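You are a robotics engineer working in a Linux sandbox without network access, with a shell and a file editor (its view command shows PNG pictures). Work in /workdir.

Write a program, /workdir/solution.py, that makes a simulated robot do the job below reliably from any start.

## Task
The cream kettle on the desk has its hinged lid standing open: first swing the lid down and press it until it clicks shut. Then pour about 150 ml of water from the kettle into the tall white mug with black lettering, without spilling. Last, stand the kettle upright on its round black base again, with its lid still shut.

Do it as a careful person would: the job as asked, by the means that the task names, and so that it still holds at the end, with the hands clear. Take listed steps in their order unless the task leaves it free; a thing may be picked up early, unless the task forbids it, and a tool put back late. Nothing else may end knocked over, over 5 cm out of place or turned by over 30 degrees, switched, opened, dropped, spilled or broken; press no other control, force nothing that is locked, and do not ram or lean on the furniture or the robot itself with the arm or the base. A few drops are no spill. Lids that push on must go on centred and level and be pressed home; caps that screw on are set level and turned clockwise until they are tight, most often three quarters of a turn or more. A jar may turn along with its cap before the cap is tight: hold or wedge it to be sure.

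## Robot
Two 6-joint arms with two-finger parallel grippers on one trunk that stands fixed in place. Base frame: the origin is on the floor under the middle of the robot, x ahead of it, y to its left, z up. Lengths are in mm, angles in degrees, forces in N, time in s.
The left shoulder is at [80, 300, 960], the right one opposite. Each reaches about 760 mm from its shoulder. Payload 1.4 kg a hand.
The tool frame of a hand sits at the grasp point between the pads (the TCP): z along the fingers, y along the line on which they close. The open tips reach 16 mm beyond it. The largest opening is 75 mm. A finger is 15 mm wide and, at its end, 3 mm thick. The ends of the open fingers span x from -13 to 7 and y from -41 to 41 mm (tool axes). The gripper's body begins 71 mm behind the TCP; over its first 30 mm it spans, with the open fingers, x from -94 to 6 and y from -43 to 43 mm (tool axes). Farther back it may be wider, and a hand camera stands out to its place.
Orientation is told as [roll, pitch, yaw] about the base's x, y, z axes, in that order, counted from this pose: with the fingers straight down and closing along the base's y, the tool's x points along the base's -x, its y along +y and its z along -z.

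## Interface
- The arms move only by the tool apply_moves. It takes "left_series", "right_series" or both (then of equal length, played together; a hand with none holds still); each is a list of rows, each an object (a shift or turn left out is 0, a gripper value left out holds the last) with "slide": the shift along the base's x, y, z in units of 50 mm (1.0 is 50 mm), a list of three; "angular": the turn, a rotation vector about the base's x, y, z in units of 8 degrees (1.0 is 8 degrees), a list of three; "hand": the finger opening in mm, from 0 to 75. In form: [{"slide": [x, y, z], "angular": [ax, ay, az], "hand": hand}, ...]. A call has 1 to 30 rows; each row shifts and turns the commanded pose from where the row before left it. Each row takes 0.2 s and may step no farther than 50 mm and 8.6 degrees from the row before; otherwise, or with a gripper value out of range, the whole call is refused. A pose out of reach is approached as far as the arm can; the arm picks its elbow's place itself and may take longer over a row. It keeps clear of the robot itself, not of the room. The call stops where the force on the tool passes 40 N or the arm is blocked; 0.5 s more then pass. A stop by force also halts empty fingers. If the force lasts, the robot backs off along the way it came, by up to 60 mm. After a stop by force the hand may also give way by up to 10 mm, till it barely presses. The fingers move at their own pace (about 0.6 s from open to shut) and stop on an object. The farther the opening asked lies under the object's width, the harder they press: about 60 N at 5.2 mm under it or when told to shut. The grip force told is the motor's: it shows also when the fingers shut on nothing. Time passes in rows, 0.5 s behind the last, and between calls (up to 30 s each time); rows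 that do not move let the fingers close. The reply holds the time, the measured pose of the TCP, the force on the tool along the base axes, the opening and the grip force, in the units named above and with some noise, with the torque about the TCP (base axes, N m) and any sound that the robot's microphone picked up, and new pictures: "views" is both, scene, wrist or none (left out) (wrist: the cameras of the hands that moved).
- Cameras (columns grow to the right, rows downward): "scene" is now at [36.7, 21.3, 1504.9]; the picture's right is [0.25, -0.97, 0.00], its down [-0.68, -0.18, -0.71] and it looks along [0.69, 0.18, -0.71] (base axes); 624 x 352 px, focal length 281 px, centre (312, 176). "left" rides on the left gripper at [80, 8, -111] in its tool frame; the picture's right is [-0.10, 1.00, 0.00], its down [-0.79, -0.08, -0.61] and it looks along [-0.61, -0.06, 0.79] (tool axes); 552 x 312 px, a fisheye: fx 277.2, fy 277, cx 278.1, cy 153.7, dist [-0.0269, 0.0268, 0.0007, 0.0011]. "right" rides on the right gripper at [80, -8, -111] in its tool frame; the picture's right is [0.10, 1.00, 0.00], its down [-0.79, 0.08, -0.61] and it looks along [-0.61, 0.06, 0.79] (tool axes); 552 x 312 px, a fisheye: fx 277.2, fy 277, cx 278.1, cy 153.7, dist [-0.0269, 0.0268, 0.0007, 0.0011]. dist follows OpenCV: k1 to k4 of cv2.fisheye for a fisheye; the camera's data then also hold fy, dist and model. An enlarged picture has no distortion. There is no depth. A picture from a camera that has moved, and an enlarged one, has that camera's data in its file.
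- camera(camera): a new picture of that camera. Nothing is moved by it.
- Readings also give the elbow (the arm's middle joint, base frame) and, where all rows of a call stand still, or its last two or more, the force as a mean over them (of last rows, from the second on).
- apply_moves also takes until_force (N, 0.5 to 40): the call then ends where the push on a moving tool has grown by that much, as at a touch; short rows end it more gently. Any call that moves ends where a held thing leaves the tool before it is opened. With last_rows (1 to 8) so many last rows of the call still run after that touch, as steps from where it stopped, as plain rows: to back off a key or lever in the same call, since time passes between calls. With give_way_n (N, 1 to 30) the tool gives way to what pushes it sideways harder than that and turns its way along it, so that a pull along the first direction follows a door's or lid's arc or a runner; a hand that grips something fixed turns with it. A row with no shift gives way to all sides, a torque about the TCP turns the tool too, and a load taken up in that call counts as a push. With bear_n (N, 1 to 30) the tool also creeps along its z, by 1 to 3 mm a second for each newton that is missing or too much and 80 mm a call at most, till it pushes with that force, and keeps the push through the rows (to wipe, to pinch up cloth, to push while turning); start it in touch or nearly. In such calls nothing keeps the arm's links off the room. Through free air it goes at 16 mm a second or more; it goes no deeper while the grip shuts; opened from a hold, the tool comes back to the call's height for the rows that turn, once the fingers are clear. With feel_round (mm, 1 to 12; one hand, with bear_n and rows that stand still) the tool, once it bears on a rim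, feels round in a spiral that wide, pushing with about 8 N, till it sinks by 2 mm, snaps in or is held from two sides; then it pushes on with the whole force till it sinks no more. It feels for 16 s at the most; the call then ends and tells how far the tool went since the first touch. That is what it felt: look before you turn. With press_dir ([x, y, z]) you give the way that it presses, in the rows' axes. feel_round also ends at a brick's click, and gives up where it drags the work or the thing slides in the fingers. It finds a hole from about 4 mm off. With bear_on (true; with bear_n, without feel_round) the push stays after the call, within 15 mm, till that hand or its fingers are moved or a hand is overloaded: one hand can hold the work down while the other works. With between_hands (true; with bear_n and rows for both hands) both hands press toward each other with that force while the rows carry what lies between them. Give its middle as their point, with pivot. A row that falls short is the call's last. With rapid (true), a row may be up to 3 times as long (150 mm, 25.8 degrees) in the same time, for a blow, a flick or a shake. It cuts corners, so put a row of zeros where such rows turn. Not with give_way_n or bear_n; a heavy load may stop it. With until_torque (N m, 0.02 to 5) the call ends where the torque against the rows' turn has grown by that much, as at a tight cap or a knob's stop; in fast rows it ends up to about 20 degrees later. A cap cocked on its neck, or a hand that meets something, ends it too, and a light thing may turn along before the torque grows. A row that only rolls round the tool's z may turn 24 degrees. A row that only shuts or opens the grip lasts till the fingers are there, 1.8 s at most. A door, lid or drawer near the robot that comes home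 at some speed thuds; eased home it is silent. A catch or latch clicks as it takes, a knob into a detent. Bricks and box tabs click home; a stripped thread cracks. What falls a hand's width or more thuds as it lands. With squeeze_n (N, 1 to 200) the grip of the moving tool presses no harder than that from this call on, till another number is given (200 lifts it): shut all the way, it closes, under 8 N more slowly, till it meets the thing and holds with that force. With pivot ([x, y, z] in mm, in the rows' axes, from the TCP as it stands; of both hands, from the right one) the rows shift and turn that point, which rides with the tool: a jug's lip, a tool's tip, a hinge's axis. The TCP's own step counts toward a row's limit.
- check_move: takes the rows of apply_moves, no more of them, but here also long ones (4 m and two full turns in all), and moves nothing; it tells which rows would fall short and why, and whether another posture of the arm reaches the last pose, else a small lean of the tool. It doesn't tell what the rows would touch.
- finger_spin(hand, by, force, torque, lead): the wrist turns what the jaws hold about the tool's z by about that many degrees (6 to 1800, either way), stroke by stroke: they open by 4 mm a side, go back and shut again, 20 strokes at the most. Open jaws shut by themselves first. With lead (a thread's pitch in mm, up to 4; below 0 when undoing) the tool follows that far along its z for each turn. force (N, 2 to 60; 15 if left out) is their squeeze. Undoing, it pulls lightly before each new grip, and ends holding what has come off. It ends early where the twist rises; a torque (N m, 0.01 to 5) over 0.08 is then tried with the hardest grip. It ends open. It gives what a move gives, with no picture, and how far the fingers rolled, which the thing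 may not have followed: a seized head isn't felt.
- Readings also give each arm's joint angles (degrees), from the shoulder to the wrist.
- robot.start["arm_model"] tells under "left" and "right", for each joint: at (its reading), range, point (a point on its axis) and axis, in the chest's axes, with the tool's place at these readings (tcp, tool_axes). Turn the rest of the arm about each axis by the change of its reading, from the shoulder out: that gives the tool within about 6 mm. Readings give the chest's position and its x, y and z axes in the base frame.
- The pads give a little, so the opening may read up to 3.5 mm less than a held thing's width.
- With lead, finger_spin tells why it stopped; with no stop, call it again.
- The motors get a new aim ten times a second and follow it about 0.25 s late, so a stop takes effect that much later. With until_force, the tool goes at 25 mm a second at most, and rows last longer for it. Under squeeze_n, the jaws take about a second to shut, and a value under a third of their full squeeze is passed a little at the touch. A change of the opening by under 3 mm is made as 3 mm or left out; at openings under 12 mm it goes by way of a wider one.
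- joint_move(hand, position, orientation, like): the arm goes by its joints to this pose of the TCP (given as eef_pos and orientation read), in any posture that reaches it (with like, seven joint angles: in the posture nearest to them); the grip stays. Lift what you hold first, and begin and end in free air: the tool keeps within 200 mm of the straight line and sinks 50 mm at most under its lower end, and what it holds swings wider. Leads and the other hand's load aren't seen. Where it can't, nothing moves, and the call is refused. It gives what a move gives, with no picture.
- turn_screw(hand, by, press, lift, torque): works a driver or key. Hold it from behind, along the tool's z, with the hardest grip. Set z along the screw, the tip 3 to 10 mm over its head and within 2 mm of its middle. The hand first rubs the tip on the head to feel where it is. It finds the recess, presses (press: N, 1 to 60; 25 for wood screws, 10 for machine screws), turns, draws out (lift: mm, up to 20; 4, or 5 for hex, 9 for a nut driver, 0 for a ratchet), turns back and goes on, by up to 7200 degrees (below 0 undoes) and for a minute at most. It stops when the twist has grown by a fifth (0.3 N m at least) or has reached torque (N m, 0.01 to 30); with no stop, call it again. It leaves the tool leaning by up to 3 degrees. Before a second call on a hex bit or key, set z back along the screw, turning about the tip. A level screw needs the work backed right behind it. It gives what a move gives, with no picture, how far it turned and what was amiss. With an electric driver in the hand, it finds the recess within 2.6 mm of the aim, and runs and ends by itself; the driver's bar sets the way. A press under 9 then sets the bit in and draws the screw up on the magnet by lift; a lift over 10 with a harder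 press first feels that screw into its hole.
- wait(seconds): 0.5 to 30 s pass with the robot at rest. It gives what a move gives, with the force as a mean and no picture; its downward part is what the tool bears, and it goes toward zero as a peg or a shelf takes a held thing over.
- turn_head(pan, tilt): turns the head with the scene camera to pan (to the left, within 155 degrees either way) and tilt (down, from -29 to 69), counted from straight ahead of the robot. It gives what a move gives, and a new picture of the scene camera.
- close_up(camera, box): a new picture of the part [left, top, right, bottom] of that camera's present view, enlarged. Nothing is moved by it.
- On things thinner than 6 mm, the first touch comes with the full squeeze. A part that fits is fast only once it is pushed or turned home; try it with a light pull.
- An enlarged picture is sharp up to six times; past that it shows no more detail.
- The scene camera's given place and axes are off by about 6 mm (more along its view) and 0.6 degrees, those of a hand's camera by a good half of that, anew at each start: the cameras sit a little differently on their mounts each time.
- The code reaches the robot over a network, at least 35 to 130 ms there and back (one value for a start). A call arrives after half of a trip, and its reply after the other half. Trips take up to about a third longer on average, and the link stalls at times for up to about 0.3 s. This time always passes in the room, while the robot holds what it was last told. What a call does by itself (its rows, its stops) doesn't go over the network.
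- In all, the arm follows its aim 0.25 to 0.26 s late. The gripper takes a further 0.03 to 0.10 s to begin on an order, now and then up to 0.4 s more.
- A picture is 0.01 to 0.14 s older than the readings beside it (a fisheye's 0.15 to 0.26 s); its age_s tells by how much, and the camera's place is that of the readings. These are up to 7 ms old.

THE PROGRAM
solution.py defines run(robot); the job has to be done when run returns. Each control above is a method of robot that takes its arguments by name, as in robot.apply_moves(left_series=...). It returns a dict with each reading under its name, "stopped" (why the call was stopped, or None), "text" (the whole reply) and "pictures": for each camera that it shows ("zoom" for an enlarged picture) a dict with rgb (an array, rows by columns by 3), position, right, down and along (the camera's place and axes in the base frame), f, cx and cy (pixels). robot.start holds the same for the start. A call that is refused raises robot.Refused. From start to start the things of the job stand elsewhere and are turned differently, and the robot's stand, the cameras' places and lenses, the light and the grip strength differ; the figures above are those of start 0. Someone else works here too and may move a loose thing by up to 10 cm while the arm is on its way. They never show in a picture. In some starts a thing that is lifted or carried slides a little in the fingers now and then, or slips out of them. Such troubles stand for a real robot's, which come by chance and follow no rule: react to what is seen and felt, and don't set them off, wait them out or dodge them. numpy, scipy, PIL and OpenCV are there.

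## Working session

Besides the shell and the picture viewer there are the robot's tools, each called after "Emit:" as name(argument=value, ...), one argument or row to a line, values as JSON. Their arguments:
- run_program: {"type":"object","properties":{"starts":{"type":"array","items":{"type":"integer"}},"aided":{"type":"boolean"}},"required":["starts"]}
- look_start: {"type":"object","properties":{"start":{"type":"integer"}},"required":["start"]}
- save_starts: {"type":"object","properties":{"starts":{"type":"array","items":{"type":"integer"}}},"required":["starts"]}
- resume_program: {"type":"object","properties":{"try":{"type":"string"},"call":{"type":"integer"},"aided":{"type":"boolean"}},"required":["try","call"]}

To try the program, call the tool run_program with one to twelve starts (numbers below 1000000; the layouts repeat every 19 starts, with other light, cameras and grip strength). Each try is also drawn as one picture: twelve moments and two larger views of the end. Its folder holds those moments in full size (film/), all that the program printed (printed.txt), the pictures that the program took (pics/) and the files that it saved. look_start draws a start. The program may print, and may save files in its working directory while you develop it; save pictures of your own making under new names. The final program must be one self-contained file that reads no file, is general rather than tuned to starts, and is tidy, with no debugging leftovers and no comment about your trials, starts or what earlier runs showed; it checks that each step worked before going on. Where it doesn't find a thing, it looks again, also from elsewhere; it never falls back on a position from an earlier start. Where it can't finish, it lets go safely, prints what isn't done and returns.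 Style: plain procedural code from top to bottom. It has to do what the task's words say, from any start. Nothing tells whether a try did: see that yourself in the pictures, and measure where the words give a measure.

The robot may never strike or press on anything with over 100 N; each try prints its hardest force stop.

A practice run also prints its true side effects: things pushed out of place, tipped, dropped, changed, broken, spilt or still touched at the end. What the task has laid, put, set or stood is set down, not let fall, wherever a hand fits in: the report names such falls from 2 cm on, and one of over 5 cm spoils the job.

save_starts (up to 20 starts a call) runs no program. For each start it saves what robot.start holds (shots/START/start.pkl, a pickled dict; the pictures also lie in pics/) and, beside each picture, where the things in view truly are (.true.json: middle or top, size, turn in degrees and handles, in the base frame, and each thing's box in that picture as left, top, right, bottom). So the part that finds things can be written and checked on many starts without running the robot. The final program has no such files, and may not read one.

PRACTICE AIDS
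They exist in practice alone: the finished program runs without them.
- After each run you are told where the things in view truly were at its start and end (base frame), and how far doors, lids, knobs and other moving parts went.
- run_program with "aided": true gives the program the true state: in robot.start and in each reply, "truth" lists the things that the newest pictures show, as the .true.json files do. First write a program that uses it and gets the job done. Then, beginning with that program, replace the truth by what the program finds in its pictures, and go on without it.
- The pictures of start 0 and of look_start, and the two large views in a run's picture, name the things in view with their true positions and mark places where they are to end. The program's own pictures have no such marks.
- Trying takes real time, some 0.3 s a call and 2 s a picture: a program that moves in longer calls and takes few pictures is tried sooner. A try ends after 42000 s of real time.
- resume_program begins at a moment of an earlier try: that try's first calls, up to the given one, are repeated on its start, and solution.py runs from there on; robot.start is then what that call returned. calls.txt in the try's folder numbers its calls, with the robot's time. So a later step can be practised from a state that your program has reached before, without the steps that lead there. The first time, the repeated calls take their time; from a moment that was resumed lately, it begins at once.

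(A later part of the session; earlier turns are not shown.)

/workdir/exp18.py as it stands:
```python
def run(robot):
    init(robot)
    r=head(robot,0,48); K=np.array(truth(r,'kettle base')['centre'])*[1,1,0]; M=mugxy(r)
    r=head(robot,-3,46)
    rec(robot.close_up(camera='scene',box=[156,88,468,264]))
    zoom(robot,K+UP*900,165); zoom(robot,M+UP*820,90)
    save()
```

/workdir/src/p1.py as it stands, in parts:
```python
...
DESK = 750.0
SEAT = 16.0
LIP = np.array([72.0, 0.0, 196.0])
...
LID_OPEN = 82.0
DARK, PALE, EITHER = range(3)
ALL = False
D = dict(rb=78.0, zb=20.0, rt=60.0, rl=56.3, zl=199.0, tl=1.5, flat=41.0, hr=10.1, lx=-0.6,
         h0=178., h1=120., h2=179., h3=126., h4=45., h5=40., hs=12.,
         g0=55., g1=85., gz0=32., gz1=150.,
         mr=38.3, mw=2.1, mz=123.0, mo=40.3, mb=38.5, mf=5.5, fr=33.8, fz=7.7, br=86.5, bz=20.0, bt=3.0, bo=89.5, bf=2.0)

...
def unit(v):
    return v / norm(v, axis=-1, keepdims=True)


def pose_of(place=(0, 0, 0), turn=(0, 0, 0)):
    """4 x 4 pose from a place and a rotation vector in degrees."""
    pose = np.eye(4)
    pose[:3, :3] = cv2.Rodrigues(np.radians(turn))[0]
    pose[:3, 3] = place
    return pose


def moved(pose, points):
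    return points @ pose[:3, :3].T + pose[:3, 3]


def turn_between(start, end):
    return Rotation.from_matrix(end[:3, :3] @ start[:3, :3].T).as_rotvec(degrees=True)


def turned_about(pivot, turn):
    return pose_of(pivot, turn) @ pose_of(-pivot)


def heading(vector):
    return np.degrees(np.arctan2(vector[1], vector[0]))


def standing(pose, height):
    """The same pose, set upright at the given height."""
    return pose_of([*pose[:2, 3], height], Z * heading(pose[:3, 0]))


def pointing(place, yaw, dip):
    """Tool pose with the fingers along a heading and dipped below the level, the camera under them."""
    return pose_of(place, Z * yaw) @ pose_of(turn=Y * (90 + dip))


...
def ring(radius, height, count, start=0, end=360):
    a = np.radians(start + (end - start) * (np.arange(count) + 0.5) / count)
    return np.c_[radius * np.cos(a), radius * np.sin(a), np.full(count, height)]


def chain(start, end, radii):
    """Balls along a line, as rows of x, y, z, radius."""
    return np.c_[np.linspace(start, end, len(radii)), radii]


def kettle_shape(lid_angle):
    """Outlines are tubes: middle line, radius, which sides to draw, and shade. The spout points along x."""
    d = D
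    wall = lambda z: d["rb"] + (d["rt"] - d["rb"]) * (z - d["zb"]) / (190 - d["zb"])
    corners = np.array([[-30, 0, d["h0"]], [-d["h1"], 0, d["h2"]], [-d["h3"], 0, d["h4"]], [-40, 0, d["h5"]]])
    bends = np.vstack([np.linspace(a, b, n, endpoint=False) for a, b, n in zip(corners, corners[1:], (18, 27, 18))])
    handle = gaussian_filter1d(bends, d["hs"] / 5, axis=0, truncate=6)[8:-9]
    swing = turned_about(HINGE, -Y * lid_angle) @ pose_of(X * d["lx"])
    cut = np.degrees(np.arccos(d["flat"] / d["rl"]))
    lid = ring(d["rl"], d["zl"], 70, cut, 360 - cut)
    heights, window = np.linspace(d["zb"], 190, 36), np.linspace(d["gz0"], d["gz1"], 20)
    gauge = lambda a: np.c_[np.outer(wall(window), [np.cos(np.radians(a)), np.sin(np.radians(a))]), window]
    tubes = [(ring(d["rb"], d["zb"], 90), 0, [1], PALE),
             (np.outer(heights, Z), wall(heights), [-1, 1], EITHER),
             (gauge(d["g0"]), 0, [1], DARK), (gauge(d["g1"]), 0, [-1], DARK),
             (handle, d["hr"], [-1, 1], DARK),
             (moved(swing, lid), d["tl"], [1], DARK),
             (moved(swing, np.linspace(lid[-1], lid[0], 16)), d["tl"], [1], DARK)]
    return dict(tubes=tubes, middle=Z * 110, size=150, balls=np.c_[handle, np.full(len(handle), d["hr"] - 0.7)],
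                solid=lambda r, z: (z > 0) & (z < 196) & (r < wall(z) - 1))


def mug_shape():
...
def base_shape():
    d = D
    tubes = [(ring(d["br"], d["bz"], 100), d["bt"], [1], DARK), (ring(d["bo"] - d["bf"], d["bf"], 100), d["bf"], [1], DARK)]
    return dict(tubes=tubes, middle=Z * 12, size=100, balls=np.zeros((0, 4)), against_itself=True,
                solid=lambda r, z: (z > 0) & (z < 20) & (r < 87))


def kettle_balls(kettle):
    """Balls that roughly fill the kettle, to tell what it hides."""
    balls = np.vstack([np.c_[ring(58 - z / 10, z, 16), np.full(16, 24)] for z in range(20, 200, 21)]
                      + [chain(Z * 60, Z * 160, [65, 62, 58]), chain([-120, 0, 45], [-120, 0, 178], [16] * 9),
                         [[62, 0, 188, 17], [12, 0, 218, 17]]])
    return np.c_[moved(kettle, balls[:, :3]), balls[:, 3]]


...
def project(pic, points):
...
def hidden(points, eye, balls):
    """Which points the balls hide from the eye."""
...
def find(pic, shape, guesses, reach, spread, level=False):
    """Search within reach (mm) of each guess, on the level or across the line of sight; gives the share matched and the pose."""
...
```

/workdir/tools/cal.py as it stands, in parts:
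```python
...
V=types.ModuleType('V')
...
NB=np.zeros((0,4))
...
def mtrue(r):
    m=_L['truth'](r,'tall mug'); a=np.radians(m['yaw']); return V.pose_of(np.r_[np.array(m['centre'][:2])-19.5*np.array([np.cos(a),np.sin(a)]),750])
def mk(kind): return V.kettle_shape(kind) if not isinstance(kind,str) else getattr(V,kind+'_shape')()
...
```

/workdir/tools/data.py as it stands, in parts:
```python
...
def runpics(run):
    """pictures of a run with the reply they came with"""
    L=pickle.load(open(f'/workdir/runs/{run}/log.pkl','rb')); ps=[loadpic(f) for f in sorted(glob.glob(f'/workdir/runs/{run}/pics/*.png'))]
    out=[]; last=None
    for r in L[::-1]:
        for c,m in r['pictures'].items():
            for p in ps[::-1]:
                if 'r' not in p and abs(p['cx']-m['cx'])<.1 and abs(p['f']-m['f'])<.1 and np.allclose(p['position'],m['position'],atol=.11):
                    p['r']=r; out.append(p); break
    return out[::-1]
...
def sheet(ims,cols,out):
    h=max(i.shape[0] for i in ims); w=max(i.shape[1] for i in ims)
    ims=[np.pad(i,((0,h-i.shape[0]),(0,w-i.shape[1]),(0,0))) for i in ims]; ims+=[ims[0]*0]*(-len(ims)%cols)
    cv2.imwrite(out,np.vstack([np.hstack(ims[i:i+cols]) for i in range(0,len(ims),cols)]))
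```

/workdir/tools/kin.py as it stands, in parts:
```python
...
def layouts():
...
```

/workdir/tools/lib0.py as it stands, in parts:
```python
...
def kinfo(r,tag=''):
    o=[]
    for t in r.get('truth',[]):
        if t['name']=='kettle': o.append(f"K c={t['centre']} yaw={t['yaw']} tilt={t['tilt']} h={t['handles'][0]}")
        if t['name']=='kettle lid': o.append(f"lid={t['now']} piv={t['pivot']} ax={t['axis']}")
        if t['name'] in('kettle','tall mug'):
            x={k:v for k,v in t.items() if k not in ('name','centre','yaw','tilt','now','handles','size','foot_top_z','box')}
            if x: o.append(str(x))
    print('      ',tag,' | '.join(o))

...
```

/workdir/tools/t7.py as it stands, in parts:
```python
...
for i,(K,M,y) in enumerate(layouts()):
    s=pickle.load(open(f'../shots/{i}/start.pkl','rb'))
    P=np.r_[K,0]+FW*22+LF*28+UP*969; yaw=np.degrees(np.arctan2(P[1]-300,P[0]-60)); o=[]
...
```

View /workdir/v/o.png

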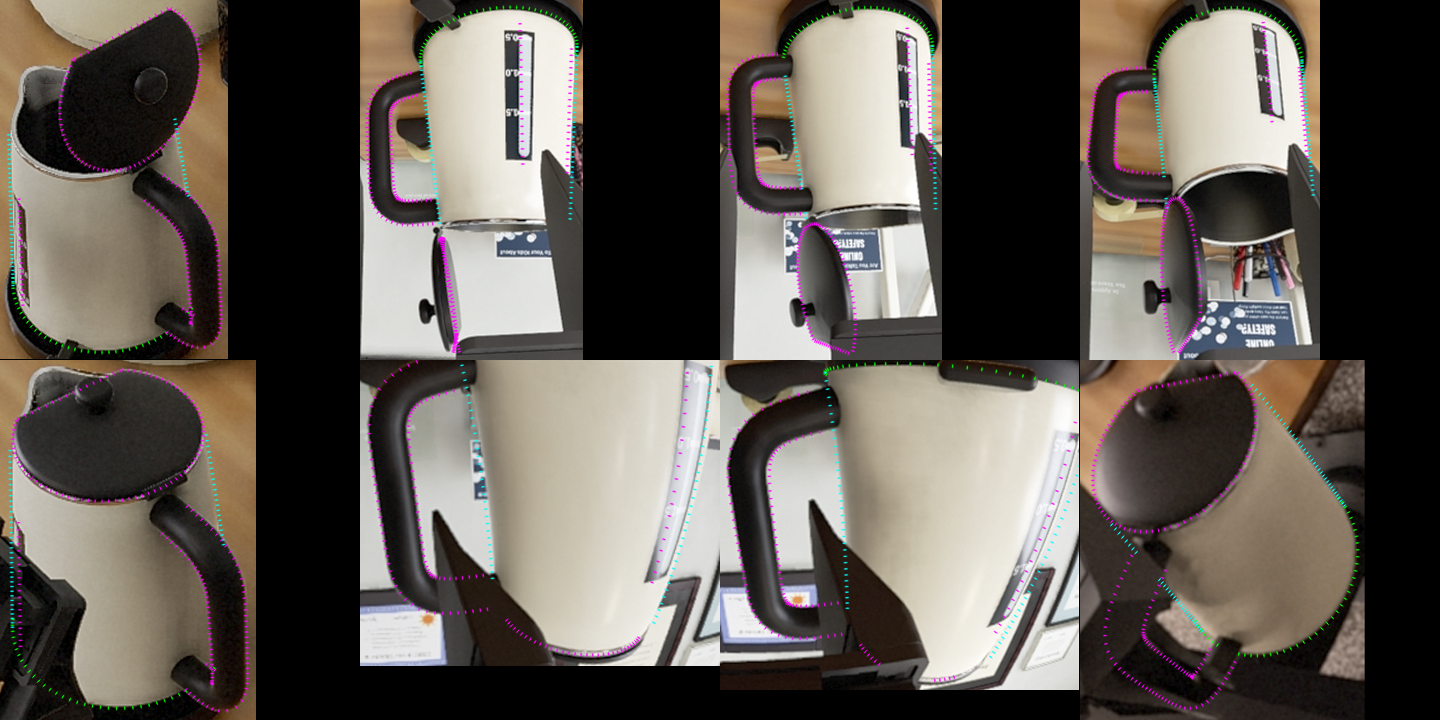

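```bash
cd /workdir/src && python3 - <<'E'
s=open('p1.py').read()
s=s.replace('''D = dict(rb=78.0, zb=20.0, rt=60.0, rl=56.3, zl=199.0, tl=1.5, flat=41.0, hr=10.1, lx=-0.6,
         h0=178., h1=120., h2=179., h3=126., h4=45., h5=40., hs=12.,
         g0=55., g1=85., gz0=32., gz1=150.,
''','''D = dict(rb=78.9, zb=19.1, rt=60.2, rl=56.6, zl=199.0, tl=1.2, flat=42.9, hr=10.2, lx=-0.6,
         h0=175.8, h1=118.9, h2=181.4, h3=127.1, h4=49.6, h5=30.9, hs=20.2,
''')
s=s.replace('''    heights, window = np.linspace(d["zb"], 190, 36), np.linspace(d["gz0"], d["gz1"], 20)
    gauge = lambda a: np.c_[np.outer(wall(window), [np.cos(np.radians(a)), np.sin(np.radians(a))]), window]
''','''    heights = np.linspace(d["zb"], 190, 36)
''').replace('''             (gauge(d["g0"]), 0, [1], DARK), (gauge(d["g1"]), 0, [-1], DARK),
''','')
open('p1.py','w').write(s)
E
cat > p2.py <<'E'


# ---------------------------------------------------------------- arms

STIFFNESS = np.array([80, 80, 80, 10, 10, 10.0])       # N m a radian
FRICTION = np.array([0.1, 0.35, 0.6, 0.7, 0.2, 0.2])   # degrees by which a joint trails its aim
TURNING = [0, 1, 3, 4, 5, 6]                           # the third of the seven joints is fixed


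class Stuck(Exception):
    """A step of the job did not work."""


def camera_part(robot, name):
    """A part that carries a camera. Shift and twist are what has been seen to lie between its readings and its true pose."""
    return dict(robot=robot, name=name, read=np.eye(4), shift=np.zeros(3), twist=np.eye(3))


def arm_part(robot, name):
    model = {key: np.array(value, float) for key, value in robot.start["arm_model"][name].items()}
    chest = np.array(robot.start["chest position"])
    tool = pose_of(model["tcp"] + chest, Rotation.from_matrix(model["tool_axes"].T).as_rotvec(degrees=True))
    arm = dict(camera_part(robot, name), tool=tool, at=model["at"][TURNING], limits=model["range"][TURNING].T,
               points=model["point"][TURNING] + chest, axes=unit(model["axis"][TURNING]),
               bias=np.zeros(6), grip=None, load=0.0, clicked=False)
    note(arm, robot.start)
    return arm


def forward(arm, joints):
    """Tool pose, and a point and the direction of each joint's axis."""
    pose, points, axes = np.eye(4), [], []
    for point, axis, angle in zip(arm["points"], arm["axes"], joints - arm["at"]):
        points.append(moved(pose, point))
        axes.append(pose[:3, :3] @ axis)
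        pose = pose @ turned_about(point, axis * angle)
    return pose @ arm["tool"], np.array(points), np.array(axes)


def joints_for(arm, pose, joints):
    """The joint angles near the given ones that come closest to a tool pose."""
    for _ in range(40):
        tool, points, axes = forward(arm, joints)
        error = np.r_[pose[:3, 3] - tool[:3, 3], 150 * np.radians(turn_between(tool, pose))]
        if norm(error) < 0.05:
            break
        jacobian = np.c_[np.cross(axes, tool[:3, 3] - points), 150 * axes]
        step = np.degrees(np.linalg.solve(jacobian @ jacobian.T + 40 * np.eye(6), jacobian @ error))
        joints = np.clip(joints + step * 20 / max(20, abs(step).max()), *arm["limits"])
    return joints


def true_pose(part):
    pose = part["read"].copy()
    pose[:3, :3], pose[:3, 3] = part["twist"] @ pose[:3, :3], pose[:3, 3] + part["shift"]
    return pose


def as_read(part, pose):
    pose = pose.copy()
    pose[:3, :3], pose[:3, 3] = part["twist"].T @ pose[:3, :3], pose[:3, 3] - part["shift"]
    return pose


def correct(part, change):
    """Take in that the part truly stands moved by change from where it was believed to be."""
    pose = change @ true_pose(part)
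    part["twist"], part["shift"] = pose[:3, :3] @ part["read"][:3, :3].T, pose[:3, 3] - part["read"][:3, 3]


def note(arm, reply):
    name = arm["name"]
    turn = Rotation.from_euler("xyz", reply[name + "_orientation"], degrees=True).as_rotvec(degrees=True)
    arm["read"] = pose_of(reply[name + "_eef_pos"], turn) @ pose_of(turn=Y * 180)
    arm["joints"] = joints_for(arm, arm["read"], np.array(reply[name + "_joint angles"])[TURNING])
    arm["opening"] = reply[name + "_opening"]
    arm["clicked"] |= "click" in reply["text"]
    if reply["stopped"]:
        raise Stuck(f"the {name} arm was stopped: {reply['stopped']}")


def send(arm, joints):
    joints = np.clip(joints, *arm["limits"])
    tool = forward(arm, joints)[0]
    orientation = Rotation.from_matrix((tool @ pose_of(turn=Y * 180))[:3, :3]).as_euler("xyz", degrees=True)
    note(arm, arm["robot"].joint_move(hand=arm["name"], position=tool[:3, 3].tolist(), orientation=orientation.tolist(),
                                      like=np.insert(joints, 2, 0).tolist()))


def move(arm, pose, lift=0.0, at=Z * 0, free=True):
    """Bring the tool to a true pose, with lift newtons upward at a point of the tool frame.

    The joints are springs, so their aim leads by the torque that they need. In free air the miss is learned from."""
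    wanted = joints_for(arm, as_read(arm, pose), arm["joints"])
    tool, points, axes = forward(arm, wanted)
    sag = np.degrees(np.cross(axes, moved(tool, at) - points)[:, 2] / 1000 / STIFFNESS)
    send(arm, wanted + lift * sag + arm["bias"] + FRICTION * np.clip((wanted - arm["joints"]) / 0.3, -1, 1))
    if free:
        miss = 0.7 * (wanted - arm["joints"])
        if lift:
            heavier = sag @ miss / (sag @ sag)
            arm["load"] += heavier
            miss -= heavier * sag
        arm["bias"] = np.clip(arm["bias"] + miss, -3, 3)


def way(start, end, stride):
    """Poses along the straight way to end, at most stride mm and a third as many degrees apart."""
    shift, turn = end[:3, 3] - start[:3, 3], turn_between(start, end)
    count = int(max(norm(shift), 3 * norm(turn)) / stride) + 1
    return [pose_of(shift * i / count) @ turned_about(start[:3, 3], turn * i / count) @ start for i in range(1, count + 1)]


def reach(arm, pose, stride=400):
    """Take the empty hand to a pose."""
    for step in way(true_pose(arm), pose, stride):
        move(arm, step)
    for _ in range(2):
        if norm(true_pose(arm)[:3, 3] - pose[:3, 3]) > 3:
            move(arm, pose)


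def fingers(arm, opening):
    note(arm, arm["robot"].apply_moves(**{arm["name"] + "_series": [{"hand": opening}] * 4}))


def pause(arm, seconds):
    note(arm, arm["robot"].wait(seconds=seconds))


def arm_balls(arm):
    """Balls that roughly fill an arm, to tell what it hides."""
    half = arm["opening"] / 2
    hand = np.vstack([chain([0, side * (half + 1), 12], [-8, side * (half + 16), -50], np.linspace(4, 23, 8)) for side in (-1, 1)]
                     + [chain([x, -25, -90], [x, 25, -90], [30] * 3) for x in (-70, -40, -15)]
                     + [chain([80, 0, -120], [-45, 0, -150], [35, 35, 40, 50])])
    points = forward(arm, arm["joints"])[1]
    links = [chain(a, b, [55] * 6) for a, b in zip(points[1:], points[2:])]
    return np.vstack([np.c_[moved(true_pose(arm), hand[:, :3]), hand[:, 3]], *links])


# ---------------------------------------------------------------- looking

def placed(part, pic, arms):
    """The picture with its camera where it truly is, and with what the arms hide in it."""
    change = true_pose(part) @ inv(part["read"])
    return dict(pic, **{axis: change[:3, :3] @ pic[axis] for axis in ("right", "down", "along")},
                position=moved(change, np.array(pic["position"])), blockers=np.vstack([arm_balls(arm) for arm in arms]))


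def picture(part, arms):
    part["view"] = part["robot"].camera(camera=part["name"])["pictures"][part["name"]]
    return placed(part, part["view"], arms)


def close_up(part, arms, shape, pose):
    """An enlarged picture of where the shape is believed to be. The camera must not have moved since its last picture."""
    view = placed(part, part["view"], arms)
    middle = moved(pose, shape["middle"])
    half = view["f"] * shape["size"] / norm(middle - view["position"])
    size = np.array(view["rgb"].shape[1::-1])
    centre = np.clip(project(view, middle), 0, size)
    box = np.r_[np.maximum(centre - half, 0), np.minimum(centre + half, size)]
    return placed(part, part["robot"].close_up(camera=part["name"], box=box.tolist())["pictures"]["zoom"], arms)
E
cat > p3.py <<'E'


ON_DESK = [30, 30, 7, 0.7, 0.7, 8]     # how far a thing may lie from its guess, seen from the head
FROM_HAND = [15, 15, 15, 4, 4, 4]      # and seen from a hand, or when it is in a hand
MATCHED = 0.3


def search_desk(head, arms, shapes, height, yaws, what):
    """Find a thing that stands on the desk, in any of its shapes. Gives that shape's index and the pose as the head sees it."""
    for pan, tilt in ((0, 48), (15, 42), (-15, 54)):
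        head["robot"].turn_head(pan=pan, tilt=tilt)
        pic = picture(head, arms)
        guesses = [pose_of([x, y, height], Z * yaw) for x in (450, 700) for y in (-250, 0, 250) for yaw in yaws]
        pose = max((find(pic, shape, guesses, 150, ON_DESK, level=True) for shape in shapes), key=lambda fit: fit[0])[1]
        pic = close_up(head, arms, shapes[0], pose)
        guesses = [standing(pose, height) @ pose_of(turn=Z * yaw / 8) for yaw in yaws]
        fits = [find(pic, shape, guesses, 20, ON_DESK, level=True) for shape in shapes]
        best = int(np.argmax([fit[0] for fit in fits]))
        if fits[best][0] > MATCHED:
            return best, fits[best][1]
    raise Stuck(f"the {what} was not found")


def find_kettle(head, arms):
    """Gives the kettle's pose and whether its lid stands open. The head's camera is set true by it."""
    shapes = [kettle_shape(0), kettle_shape(LID_OPEN)]
    is_open, seen = search_desk(head, arms, shapes, DESK + SEAT, range(-180, 180, 45), "kettle")
    kettle = pose_of(moved(seen, Z * 100) * [1, 1, 0] + Z * (DESK + SEAT), Z * heading(seen[:3, 0]))
    correct(head, kettle @ inv(seen))
    return kettle, bool(is_open)


def sight_kettle(left, kettle, shape, pose, reach_mm):
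    """Take the hand to a pose and learn from its camera where it truly is beside the kettle."""
    for aside in (0, 25, -25):
        reach(left, pose @ pose_of([0, aside, -abs(aside)]))
        pause(left, 0.7)
        matched, seen = find(picture(left, [left]), shape, [kettle], reach_mm, FROM_HAND)
        if matched > MATCHED:
            return correct(left, kettle @ inv(seen))
    raise Stuck("the left hand's camera did not find the kettle")


# ---------------------------------------------------------------- the lid

FINGERTIP = np.array([5.0, 0.0, 16.0])


def shut_lid(left, kettle, is_open):
    spot = moved(kettle, np.array([20, 27, 203]))
    yaw = heading(spot - left["points"][0])
    tip_at = lambda place, dip: pointing(moved(kettle, np.array(place)), yaw, dip) @ pose_of(-FINGERTIP)
    fingers(left, 0)
    sight_kettle(left, kettle, kettle_shape(LID_OPEN * is_open), pose_of(-moved(pose_of(turn=Z * yaw), X * 150)) @ tip_at([0, 0, 230], 45), 70)
    left["clicked"] = False
    if is_open:
        reach(left, tip_at([-125, 45, 265], 30))
        reach(left, tip_at([10, 27, 265], 30), stride=30)
    for dip in (55, 50, 45, 40, 35, 30):
        if joints_for(left, as_read(left, tip_at([20, 27, 225], dip)), left["joints"])[2] > 35:
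            break
    reach(left, tip_at([20, 27, 235], dip))
    reach(left, tip_at([20, 27, 212], dip))
    for force in range(3, 46, 3):
        if left["clicked"]:
            break
        move(left, tip_at([20, 27, 203], dip), lift=-force, at=FINGERTIP, free=False)
    move(left, tip_at([20, 27, 212], dip), free=False)
    reach(left, tip_at([10, 35, 255], 30))
    reach(left, tip_at([-90, 130, 260], 30))
    return left["clicked"]


# ---------------------------------------------------------------- holding the kettle

GRIP = pointing([-124, -26, 97], -90, 10)


def bear(left, kettle, share=1.0, free=True):
    """Move the held kettle to a pose, the arm bearing that share of its weight."""
    tipped = norm(kettle[:2, 2])
    move(left, kettle @ left["grip"], share * left["load"], moved(inv(left["grip"]), np.array([10 * tipped, 0, 80 + 15 * tipped])), free)
    if left["opening"] < 10:
        raise Stuck("the kettle slipped out of the fingers")


def held(left):
    return true_pose(left) @ inv(left["grip"])


def carry(left, kettle, stride=60):
    for step in way(held(left) @ pose_of(LIP), kettle @ pose_of(LIP), stride):
        bear(left, step @ pose_of(-LIP))


def take_kettle(left, kettle):
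    shape = kettle_shape(0)
    fingers(left, 50)
    sight_kettle(left, kettle, shape, kettle @ pointing([-130, 150, 150], -90, 25), 70)
    sight_kettle(left, kettle, shape, kettle @ pose_of([0, 75, 10]) @ GRIP, 25)
    reach(left, kettle @ GRIP, stride=30)
    fingers(left, 0)
    if not 15 < left["opening"] < 28:
        raise Stuck("the fingers did not close on the handle")
    left["grip"], left["load"] = inv(kettle) @ true_pose(left), 10.5
    bear(left, kettle, 0.5, free=False)
    bear(left, pose_of(Z * 10) @ kettle, free=False)
    bear(left, pose_of(Z * 40) @ kettle, free=False)
    bear(left, pose_of(Z * 75) @ kettle)
    bear(left, pose_of(Z * 75) @ kettle)


# ---------------------------------------------------------------- pouring

WANTED = 150.0
MUG_RADIUS, MUG_FLOOR, MUG_RIM = 35.0, 7.0, 125.0
WATCHING = np.array([6, 16, 66, 52, 52, -109.0])
RAISED = np.array([5, -15, 95, 70, 80, 0.0])


def sight_mug(right, arms, mug, reach_mm, blockers):
    """Find the mug from the right hand, whose camera is set true by the mug standing upright on the desk."""
    shape = mug_shape()
    pic = picture(right, arms)
    seen = find(dict(pic, blockers=np.vstack([pic["blockers"], blockers])), shape, [mug], reach_mm, FROM_HAND, level=True)[1]
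    pic = close_up(right, arms, shape, seen)
    matched, seen = find(dict(pic, blockers=np.vstack([pic["blockers"], blockers])), shape, [seen], 8, FROM_HAND)
    if matched < MATCHED:
        raise Stuck("the right hand's camera did not find the mug")
    level = turned_about(true_pose(right)[:3, 3], np.degrees(np.cross(seen[:3, 2], Z)))
    place = moved(level, seen[:3, 3])
    correct(right, pose_of(Z * (DESK - place[2])) @ level)
    return pose_of([*place[:2], DESK])


def watch(right, mug):
    """Hold the right hand's camera where it looks down into the mug from the side."""
    pose = forward(right, WATCHING)[0]
    pose[:3, 3] += moved(mug, np.array([35, -158, 457])) - moved(pose, np.array([80, -8, -111]))
    send(right, joints_for(right, pose, WATCHING))
    pause(right, 1.5)


def tint_of_wall(pic, mug, kettle):
    """Blue against red on the mug's far inner wall, by height (rows, half a millimetre each) and angle; nan where hidden."""
    far = heading(mug[:3, 3] - pic["position"])
    points = moved(mug, ring(MUG_RADIUS, 0, 40, far - 45, far + 45) + np.arange(0, 100, 0.5)[:, None, None] * Z)
    pixels = project(pic, points).astype(np.float32)
    rgb = cv2.remap(cv2.GaussianBlur(pic["rgb"].astype(np.float32), (0, 0), 1.0), pixels, None, cv2.INTER_LINEAR) + 3
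    covered = hidden(points[::10], pic["position"], kettle_balls(kettle)).repeat(10, axis=0)
    return np.ma.masked_array(np.log(rgb[..., 2] / rgb[..., 0]), covered)


def water(tint, dry):
    """Millilitres in the mug: water is bluer than the dry wall above it."""
    bluer = tint - dry
    step = sum(bluer[i:i - 12] - bluer[i + 7:len(bluer) + i - 5] for i in range(6)) / 6
    step = np.ma.median(step, axis=1).filled(0) * (step.count(axis=1) > 8)
    if step.max() < 0.04:
        return 0.0
    return max(step.argmax() / 2 + 3 - MUG_FLOOR, 0) * np.pi * MUG_RADIUS ** 2 / 1000


def over_mug(mug, tilt, aside=0.0):
    """The kettle's pose at a tilt: its lip comes down to the mug as its body swings up out of the way."""
    back, high = (np.interp(tilt, [40, 50, 60], steps) for steps in ([35, 20, 12], [100, 60, 32]))
    return pose_of(moved(mug, np.array([-back, aside, MUG_RIM + high])), Y * tilt) @ pose_of(-LIP)


def sight_held(right, left, reach_mm, spread):
    matched, seen = find(picture(right, [right, left]), kettle_shape(0), [held(left)], reach_mm, spread)
    if matched < MATCHED:
        raise Stuck("the right hand's camera did not find the kettle")
    return seen


def pour(left, right, mug):
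    arms = [left, right]
    carry(left, over_mug(mug, 40, aside=150))
    mug = sight_mug(right, arms, mug, 130, kettle_balls(held(left)))
    carry(left, over_mug(mug, 40))
    for tilt, reach_mm in ((40, 50), (48, 20), (55, 15)):
        carry(left, over_mug(mug, tilt))
        pause(left, 0.6)
        correct(left, sight_held(right, left, reach_mm, FROM_HAND) @ inv(held(left)))
    carry(left, over_mug(mug, tilt))
    look = lambda: tint_of_wall(close_up(right, arms, mug_shape(), mug), mug, held(left))
    dry, amount, gain = look(), 0.0, 0.0
    while amount + gain < WANTED and tilt < 100:
        tilt += 2.0 if amount == 0 else 1.0 if gain < 12 else 0.0
        bear(left, over_mug(mug, tilt))
        seen = sight_held(right, left, 6, [6, 6, 6, 1.5, 1.5, 1.5])
        correct(left, pose_of(moved(seen, LIP) - moved(held(left), LIP)))
        now = water(look(), dry)
        amount, gain = now, now - amount
    bear(left, over_mug(mug, tilt - 12))
    carry(left, over_mug(mug, 52))
    pause(left, 2)
    amount = water(look(), dry)
    carry(left, over_mug(mug, 40))
    carry(left, over_mug(mug, 40, aside=150))
    return amount


# ---------------------------------------------------------------- putting it back

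def put_back(left, head, arms, home):
    shape = kettle_shape(0)
    carry(left, pose_of(Z * 75) @ home)
    pause(left, 0.6)
    pic = picture(head, arms)
    pic = close_up(head, arms, shape, held(left))
    correct(left, find(pic, shape, [held(left)], 50, FROM_HAND)[1] @ inv(held(left)))
    pic = close_up(head, arms, dict(base_shape(), size=200), home)
    pic["blockers"] = np.vstack([pic["blockers"], kettle_balls(held(left))])
    base = find(pic, base_shape(), [standing(home, DESK)], 110, [30, 30, 1, 0.2, 0.2, 1], level=True)[1]
    seat = pose_of([*base[:2, 3], DESK + SEAT], Z * heading(home[:3, 0]))
    for height in (40, 22, 22):
        carry(left, pose_of(Z * height) @ seat)
        pause(left, 0.6)
        correct(left, find(close_up(head, arms, shape, held(left)), shape, [held(left)], 15, [8, 8, 8, 2, 2, 2])[1] @ inv(held(left)))
    bear(left, pose_of(Z * 20) @ seat)
    bear(left, pose_of(Z * 8) @ seat)
    for share in (0.85, 0.5, 0.0):
        bear(left, seat, share, free=False)
    left["grip"] = None
    fingers(left, 50)
    start = true_pose(left)
    reach(left, start @ pose_of(-Z * 80), stride=30)
    reach(left, seat @ pointing([-130, 200, 170], -90, 25))
    return seat


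def run(robot):
    head, left, right = camera_part(robot, "scene"), arm_part(robot, "left"), arm_part(robot, "right")
    arms = [left, right]
    move(right, pose_of(Z * 120) @ true_pose(right))
    send(right, RAISED)
    kettle, is_open = find_kettle(head, arms)
    mug = standing(search_desk(head, arms, [mug_shape()], DESK, [0], "mug")[1], DESK)
    watch(right, mug)
    mug = sight_mug(right, arms, mug, 130, kettle_balls(kettle))
    print("click", shut_lid(left, kettle, is_open))
    take_kettle(left, kettle)
    lifted = left["shift"], left["twist"]
    print("poured", pour(left, right, mug))
    left["shift"], left["twist"] = lifted
    put_back(left, head, arms, kettle)
    print(find_kettle(head, arms)[0][:3, 3])
E
cat > dev.py <<'E'


# ================================================================ development harness
import pickle, time, traceback
np.set_printoptions(precision=1, suppress=True, linewidth=170)
LOG, EV, NOW = [], [], {"truth": {}}
class Proxy:
    def __init__(s, robot): s.r = robot; s.start = robot.start; s.Refused = robot.Refused
    def __getattr__(s, name):
        def call(**kw):
            r = getattr(s.r, name)(**kw)
            for t in r.get("truth", []): NOW["truth"][t["name"]] = t
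            NOW["time"] = r.get("time_s", NOW.get("time"))
            for p in r["pictures"].values(): p["n"] = len(LOG) + 1
            LOG.append({"call": name, "kw": kw, **{k: (v if k != "pictures" else {c: {a: b for a, b in p.items() if a != "rgb"} for c, p in v.items()}) for k, v in r.items()}})
            return r
        return call
def _spy(name, keep):
    f = globals()[name]
    def g(*a, **k):
        t = time.process_time(); n = len(LOG)
        out = f(*a, **k)
        EV.append(dict(f=name, n0=n, n=len(LOG), t=NOW.get("time"), cpu=time.process_time() - t, truth=dict(NOW["truth"]), **keep(out, *a, **k)))
        return out
    globals()[name] = g
_spy("find", lambda out, pic, shape, guesses, reach, spread, level=False: dict(out=out, pic={k: v for k, v in pic.items() if k != "rgb"}, kind={150: "kettle", 80: "mug", 100: "base"}.get(shape["size"]), guesses=guesses, reach=reach, spread=spread, level=level, lid=shape.get("lid")))
_spy("move", lambda out, arm, pose, lift=0.0, at=None, free=True: dict(arm=arm["name"], want=pose, got=true_pose(arm), read=arm["read"], lift=lift, load=arm["load"], bias=arm["bias"].copy(), joints=arm["joints"], grip=arm["grip"], opening=arm["opening"], clicked=arm["clicked"], free=free))
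_spy("water", lambda out, tint, dry, *a: dict(out=out, tint=tint.astype(np.float16), dry=dry.astype(np.float16)))
for _n in ("shut_lid", "take_kettle", "pour", "put_back", "find_kettle", "sight_mug", "search_desk"):
    _spy(_n, lambda out, *a, **k: dict(out=out))
_shape = kettle_shape
def kettle_shape(angle): return dict(_shape(angle), lid=angle)
_run = run
def run(robot):
    try: _run(Proxy(robot))
    except Exception: print(traceback.format_exc()[-500:])
    pickle.dump(LOG, open("log.pkl", "wb")); pickle.dump(EV, open("ev.pkl", "wb"))
E
cd ../tools && cat > t8.py <<'E'
from cal import *
import time
class R: pass
for i in range(19):
    s=pickle.load(open(f'../shots/{i}/start.pkl','rb')); rb=R(); rb.start=s
    L,Rt=V.arm_part(rb,'left'),V.arm_part(rb,'right'); T={t['name']:t for t in json.load(open(f'../shots/{i}/pics/000_scene.true.json'))['things']}
    K=V.pose_of([*T['kettle base']['centre'][:2],766],[0,0,45]); M=mtrue({'truth':list(T.values())}) if 'tall mug' in T else None
    pic=V.placed(V.camera_part(rb,'scene'),s['pictures']['scene'],[L,Rt]); t=time.time()
    g=[V.pose_of([x,y,766],V.Z*yaw) for x in (450,700) for y in (-250,0,250) for yaw in range(-180,180,45)]
    f=[V.find(pic,V.kettle_shape(a),g,150,V.ON_DESK,True) for a in (82,)]; t=time.time()-t
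    m=V.find(pic,V.mug_shape(),[V.pose_of([x,y,750]) for x in (450,700) for y in (-250,0,250)],150,V.ON_DESK,True)
    print(i,f'{t:.1f}s',[(round(a,2),(b-K)[:3,3],round(V.heading(b[:3,0]))) for a,b in f],round(m[0],2),(m[1]-M)[:3,3] if M is not None else m[1][:3,3])
E
python3 t8.py
```

```text
0 1.2s [(np.float64(0.66), array([ 6.3,  5.3, -3.7]), 47)] 0.63 [3.8 3.8 6.7]
1 1.0s [(np.float64(0.7), array([-2.9,  8. , -0.4]), 47)] 0.58 [-1.7  7.1  5.7]
2 0.9s [(np.float64(0.69), array([ 8.3, 20.1, -1.2]), 48)] 0.57 [10.5 17.6  6.2]
3 1.0s [(np.float64(0.7), array([-6.2,  0.9,  1.4]), 46)] 0.6 [-3.6  0.3  4.9]
4 1.1s [(np.float64(0.69), array([ 4.4, 17. ,  0.4]), 47)] 0.64 [ 5.1 15.7  6. ]
5 0.9s [(np.float64(0.7), array([ 4.9, -2. , -5. ]), 47)] 0.59 [ 3.7 -1.9  4.8]
6 1.0s [(np.float64(0.67), array([ 2.5, 15.1,  0.9]), 48)] 0.59 [ 3.8 12.3  5.7]
7 0.9s [(np.float64(0.69), array([ 2.2, -8.3,  1.2]), 47)] 0.56 [ 1.3 -8.5  6.7]
8 0.8s [(np.float64(0.68), array([-13.1,  -4.6,  -6.2]), 47)] 0.58 [-14.4  -3.6   4.3]
9 0.9s [(np.float64(0.69), array([-6.7,  6.6, -4.9]), 47)] 0.59 [-6.5  8.8  4.5]
10 1.0s [(np.float64(0.66), array([-16.6,  -5.3,  -7.6]), 47)] 0.6 [-21.2  -2.2   5.5]
11 0.7s [(np.float64(0.7), array([ 8.6,  9.1, -3.3]), 47)] 0.57 [7.1 6.8 4.8]
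12 0.8s [(np.float64(0.68), array([-0. ,  5.6, -4.2]), 47)] 0.51 [-0.4  6.7  4.7]
13 0.8s [(np.float64(0.67), array([ 0.4, 10.1, -1.7]), 47)] 0.56 [1.6 8.4 5.8]
14 1.1s [(np.float64(0.68), array([-0.8,  2.1, -1.7]), 47)] 0.61 [-1.3  2.6  6.4]
15 1.0s [(np.float64(0.69), array([-12.3,  11.2,   1.8]), 47)] 0.58 [-10.5  10.6   6.4]
16 0.8s [(np.float64(0.67), array([ 8.9, -2. , -0.1]), 47)] 0.58 [10.4 -3.8  5.8]
17 1.1s [(np.float64(0.7), array([-3.3, 19.2, -0.7]), 47)] 0.62 [-0.9 16.6  4.8]
18 1.3s [(np.float64(0.66), array([ 0.3, -9.2, -5.5]), 47)] 0.58 [-2.9 -9.   7.8]
```

```bash
cd /workdir/tools && cat > dry.py <<'E'
from cal import *
from kin import layouts
from numpy.linalg import norm,inv
class R:
    def __getattr__(s,n): return lambda **k:None
TR=[]; ST={}
def setq(arm,q):
    q0=arm['joints']; o=ST['R'] if arm['name']=='left' else ST['L']
    for s in np.linspace(0,1,2+int(abs(q-q0).max()/6))[1:]:
        arm['joints']=q0+(q-q0)*s; arm['read']=V.forward(arm,arm['joints'])[0]
        B=V.arm_balls(arm); A=V.arm_balls(o); L=ST['L']
        if L['grip'] is not None:
            kb=V.kettle_balls(V.held(L)); d=gap(kb,ST['mugb']); rec('kettle-mug',d); rec('kettle-desk',(kb[:,2]-kb[:,3]).min()-750 if ST['ph']=='pour' else 99); rec('kettle-right',gap(kb,V.arm_balls(ST['R']))); rec('kettle-shelf',gap(kb,ST['shelf']))
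        else: rec(arm['name']+'-kettle',gap(B[16:],V.kettle_balls(ST['K'])))
        rec('arms',gap(A,B)); rec(arm['name']+'-mug',gap(B,ST['mugb'])); rec('desk',(B[:,2]-B[:,3]).min()-750); rec('trunk',(np.hypot(B[:29,0],B[:29,1])-B[:29,3]).min())
        if arm['name']=='right': rec('right-shelf',gap(B,ST['shelf']))
def gap(A,B): return (norm(A[:,None,:3]-B[:,:3],axis=2)-A[:,3:]-B[:,3]).min()
def rec(k,v):
    if v<ST['min'].get(k,(1e9,))[0]: ST['min'][k]=(int(v),ST['ph'])
def move(arm,pose,lift=0.,at=np.zeros(3),free=True):
    q=V.joints_for(arm,pose,arm['joints']); tool,P,A=V.forward(arm,q); sag=np.degrees(np.cross(A,V.moved(tool,at)-P)[:,2]/1000/V.STIFFNESS)
    qc=q+sag*lift*(1.25 if lift>0 else 1); rec('-ik',-norm(tool[:3,3]-pose[:3,3])-3*norm(V.turn_between(tool,pose)))
    if arm['name']=='left':
        m=np.minimum(qc-arm['limits'][0],arm['limits'][1]-qc)
        for j in (1,2,3,4,5): rec('j%d'%j,m[j])
    setq(arm,q)
V.move=move; V.send=setq; V.pause=lambda *a:None
def fingers(a,o): a['opening']=o if o or ST['ph']=='lid' else 20
V.fingers=fingers; V.picture=V.close_up=lambda *a:{'blockers':NB}
V.find=lambda pic,shape,g,*a,**k:(1,g[0]); V.sight_mug=lambda r,a,m,*x:m; V.tint_of_wall=lambda *a:0; V.water=lambda *a:0
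out={}
for i,(K,M,y) in enumerate(layouts()):
    s=pickle.load(open(f'../shots/{i}/start.pkl','rb')); rb=R(); rb.start=s
    L,Rt=V.arm_part(rb,'left'),V.arm_part(rb,'right'); K=V.pose_of([*K,766],[0,0,45]); M=V.pose_of([*M,750]); d=K[:3,3]-[615,120,766]
    T={}
    for c in('scene','right'):
        for t in json.load(open(f'../shots/{i}/pics/000_{c}.true.json'))['things']: T[t['name']+str(t['centre'][:1])]=t
    sh=np.array([[*t['centre'][:2],z,max(t['size'][:2])/2] for n,t in T.items() if 'size' in t and t.get('foot_top_z',[0])[0]>=899 for z in np.linspace(900,t['foot_top_z'][1]-max(t['size'][:2])/3,4)])
    ST.update(L=L,R=Rt,K=K,min={},ph='park',shelf=sh,mugb=np.vstack([np.c_[V.moved(M,V.ring(35,z,16)),np.full(16,5)] for z in (20,60,90,120)]+[[*V.moved(M,V.ring(r,105,1,y,y)[0]),10] for r in (50,70)]))
    V.move(Rt,V.pose_of(V.Z*120)@V.true_pose(Rt)); V.send(Rt,V.RAISED); V.watch(Rt,M); qr=Rt['joints']; cam=V.moved(Rt['read'],np.array([80,-8,-111]))-M[:3,3]
    ST['ph']='lid'; V.shut_lid(L,K,True); ST['ph']='take'; V.take_kettle(L,K); ST['ph']='pour'; V.pour(L,Rt,M); ST['ph']='back'; V.put_back(L,None,None,K)
    print(i,qr.round().astype(int),cam.round().astype(int)) if i in (0,5,12,16,1) else 0
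    for k,v in ST['min'].items(): out.setdefault(k,[]).append((v[0],v[1],i))
for k,v in out.items(): print(k,sorted(v)[:4])
E
time python3 dry.py
```

```text
0 [   6   20   62   53   52 -109] [  35 -158  457]
1 [   1   35   38   64   48 -114] [  35 -158  457]
5 [ 21   7  80  41  64 -97] [  35 -158  457]
12 [   5   43   24   68   51 -110] [  35 -158  457]
16 [  16    5   82   43   59 -101] [  35 -158  457]
-ik [(-100, 'park', 16), (-37, 'pour', 1), (-33, 'pour', 12), (-29, 'pour', 13)]
right-kettle [(199, 'park', 16), (255, 'park', 7), (255, 'park', 8), (257, 'park', 3)]
arms [(30, 'pour', 7), (30, 'pour', 14), (30, 'pour', 15), (30, 'pour', 18)]
right-mug [(26, 'park', 16), (140, 'park', 10), (150, 'park', 8), (151, 'park', 3)]
desk [(20, 'take', 0), (20, 'take', 1), (20, 'take', 2), (20, 'take', 3)]
trunk [(150, 'pour', 16), (158, 'pour', 5), (160, 'pour', 8), (166, 'pour', 18)]
right-shelf [(-46, 'park', 12), (-41, 'park', 13), (-36, 'park', 10), (-35, 'park', 18)]
j1 [(49, 'pour', 13), (51, 'pour', 1), (51, 'pour', 12), (53, 'lid', 11)]
j2 [(8, 'pour', 13), (13, 'pour', 1), (14, 'pour', 12), (19, 'back', 16)]
j3 [(6, 'lid', 18), (6, 'take', 16), (10, 'lid', 0), (10, 'lid', 3)]
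j4 [(7, 'pour', 17), (9, 'pour', 5), (10, 'pour', 6), (15, 'pour', 13)]
j5 [(5, 'pour', 6), (5, 'pour', 12), (5, 'pour', 13), (5, 'pour', 17)]
left-kettle [(4, 'take', 0), (4, 'take', 1), (4, 'take', 2), (4, 'take', 3)]
left-mug [(8, 'take', 5), (9, 'take', 17), (26, 'take', 6), (40, 'take', 8)]
kettle-mug [(-2, 'back', 5), (11, 'pour', 13), (11, 'pour', 16), (11, 'pour', 17)]
kettle-desk [(59, 'pour', 0), (59, 'pour', 1), (59, 'pour', 2), (59, 'pour', 3)]
kettle-right [(20, 'pour', 0), (20, 'pour', 2), (20, 'pour', 3), (20, 'pour', 4)]
kettle-shelf [(6, 'pour', 12), (15, 'pour', 13), (16, 'pour', 10), (33, 'pour', 3)]
real	0m11.557s
user	0m11.370s
sys	0m0.095s
```

```bash
cd /workdir/tools && cat > t9.py <<'E'
from cal import *
from kin import layouts
class R: pass
s=pickle.load(open(f'../shots/0/start.pkl','rb')); rb=R(); rb.start=s
L,Rt=V.arm_part(rb,'left'),V.arm_part(rb,'right')
T={}
for c in('scene','right'):
    for t in json.load(open(f'../shots/0/pics/000_{c}.true.json'))['things']: T[t['name']+str(t['centre'][:1])]=t
for n,t in T.items():
    if 'size' in t and t['centre'][1]<-200: print(t['name'],t['centre'],t['size'],t['yaw'],t['foot_top_z'])
for i in (5,16,0,10,12,1):
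    K,M,y=layouts()[i]; o=[]
    for yaw in (-20,-15,-10,-5,0,8):
        m=[]
        for tilt in (42,65,88):
            P=V.over_mug(V.pose_of([*M,750],V.Z*yaw),tilt)@V.GRIP; q=V.joints_for(L,P,np.array([25,30,90,-30,30,60.])); m.append([q[2],q[4],q[5],np.linalg.norm(V.forward(L,q)[0][:3,3]-P[:3,3])])
        m=np.array(m); o.append(f'{yaw}: el{m[:,0].min():.0f} j6 {m[:,1].min():.0f} j7 {abs(m[:,2]).max():.0f} e{m[:,3].max():.0f}')
    print(i,M.round(),' | '.join(o))
# gripper blockers over a wrist picture
ims=[]
for f,op,h in (('023_start0/pics/079_right',75,'right'),('006_start0/pics/042_left',50,'left'),('003_start0/pics/012_left',75,'left')):
    p=[p for p in runpics(f.split('/')[0]) if f in p['file']][0]; arm=Rt if h=='right' else L
    cam=np.array([80,-8 if h=='right' else 8,-111]); s=1 if h=='right' else -1
    A=np.array([[.1*s,1,0],[-.79,.08*s,-.61],[-.61,.06*s,.79]]); p=dict(p,position=cam,right=A[0],down=A[1],along=A[2]); arm['opening']=op; arm['read']=np.eye(4)
    B=V.arm_balls(arm)[:29]; im=cv2.resize(p['rgb'][...,::-1],None,fx=1,fy=1); im=(255*(im/255.)**.6).astype(np.uint8)
    for b in B:
        d=np.linalg.norm(b[:3]-cam)
        if d>b[3]: cv2.circle(im,tuple(V.project(p,b[:3]).astype(int)),int(277*np.arcsin(b[3]/d)),(0,255,0),1)
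    ims.append(im)
sheet(ims[:2],2,'../v/o.png')
E
python3 t9.py
```

```text
word block [453.0, -318.0, 957.0] [104.0, 36.0, 115.0] -135.0 [900.0, 1015.0]
sequin jar [516.0, -368.0, 983.0] [60.0, 60.0, 167.0] -135.0 [900.0, 1067.0]
sealed sequin tube [516.0, -368.0, 976.0] [50.0, 50.0, 145.0] -135.0 [904.0, 1049.0]
sequin jar lid [516.0, -368.0, 1062.0] [68.0, 68.0, 17.0] -135.0 [1054.0, 1071.0]
sequin jar [544.0, -453.0, 983.0] [60.0, 60.0, 167.0] -135.0 [900.0, 1067.0]
sealed sequin tube [544.0, -453.0, 976.0] [50.0, 50.0, 145.0] -135.0 [904.0, 1049.0]
sequin jar lid [544.0, -453.0, 1062.0] [68.0, 68.0, 17.0] -135.0 [1054.0, 1071.0]
paper holder [477.0, -534.0, 1025.0] [120.0, 330.0, 250.0] -135.0 [900.0, 1150.0]
banded paper bundle [506.0, -503.0, 1063.0] [25.0, 312.0, 320.0] -135.0 [903.0, 1223.0]
banded paper bundle [486.0, -523.0, 1063.0] [25.0, 312.0, 320.0] -135.0 [903.0, 1223.0]
5 [473. -57.] -20: el104 j6 21 j7 87 e0 | -15: el104 j6 21 j7 87 e0 | -10: el104 j6 21 j7 87 e0 | -5: el103 j6 22 j7 87 e0 | 0: el103 j6 22 j7 87 e0 | 8: el103 j6 22 j7 87 e0
16 [471. -94.] -20: el98 j6 25 j7 87 e0 | -15: el98 j6 25 j7 87 e0 | -10: el98 j6 26 j7 87 e0 | -5: el98 j6 26 j7 87 e0 | 0: el98 j6 26 j7 87 e0 | 8: el97 j6 26 j7 87 e0
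0 [ 540. -147.] -20: el66 j6 26 j7 87 e0 | -15: el66 j6 26 j7 87 e0 | -10: el65 j6 26 j7 87 e0 | -5: el65 j6 26 j7 87 e0 | 0: el65 j6 26 j7 87 e0 | 8: el64 j6 26 j7 87 e0
10 [ 522. -179.] -20: el63 j6 30 j7 87 e0 | -15: el63 j6 30 j7 87 e0 | -10: el62 j6 30 j7 87 e0 | -5: el62 j6 30 j7 87 e0 | 0: el62 j6 30 j7 87 e0 | 8: el61 j6 30 j7 87 e0
12 [ 599. -147.] -20: el30 j6 22 j7 87 e0 | -15: el29 j6 22 j7 87 e0 | -10: el29 j6 23 j7 87 e0 | -5: el28 j6 23 j7 87 e0 | 0: el27 j6 23 j7 87 e0 | 8: el25 j6 23 j7 87 e0
1 [ 583. -180.] -20: el14 j6 26 j7 87 e0 | -15: el14 j6 26 j7 87 e0 | -10: el14 j6 26 j7 87 e0 | -5: el14 j6 26 j7 88 e1 | 0: el14 j6 27 j7 88 e1 | 8: el17 j6 27 j7 88 e2
```

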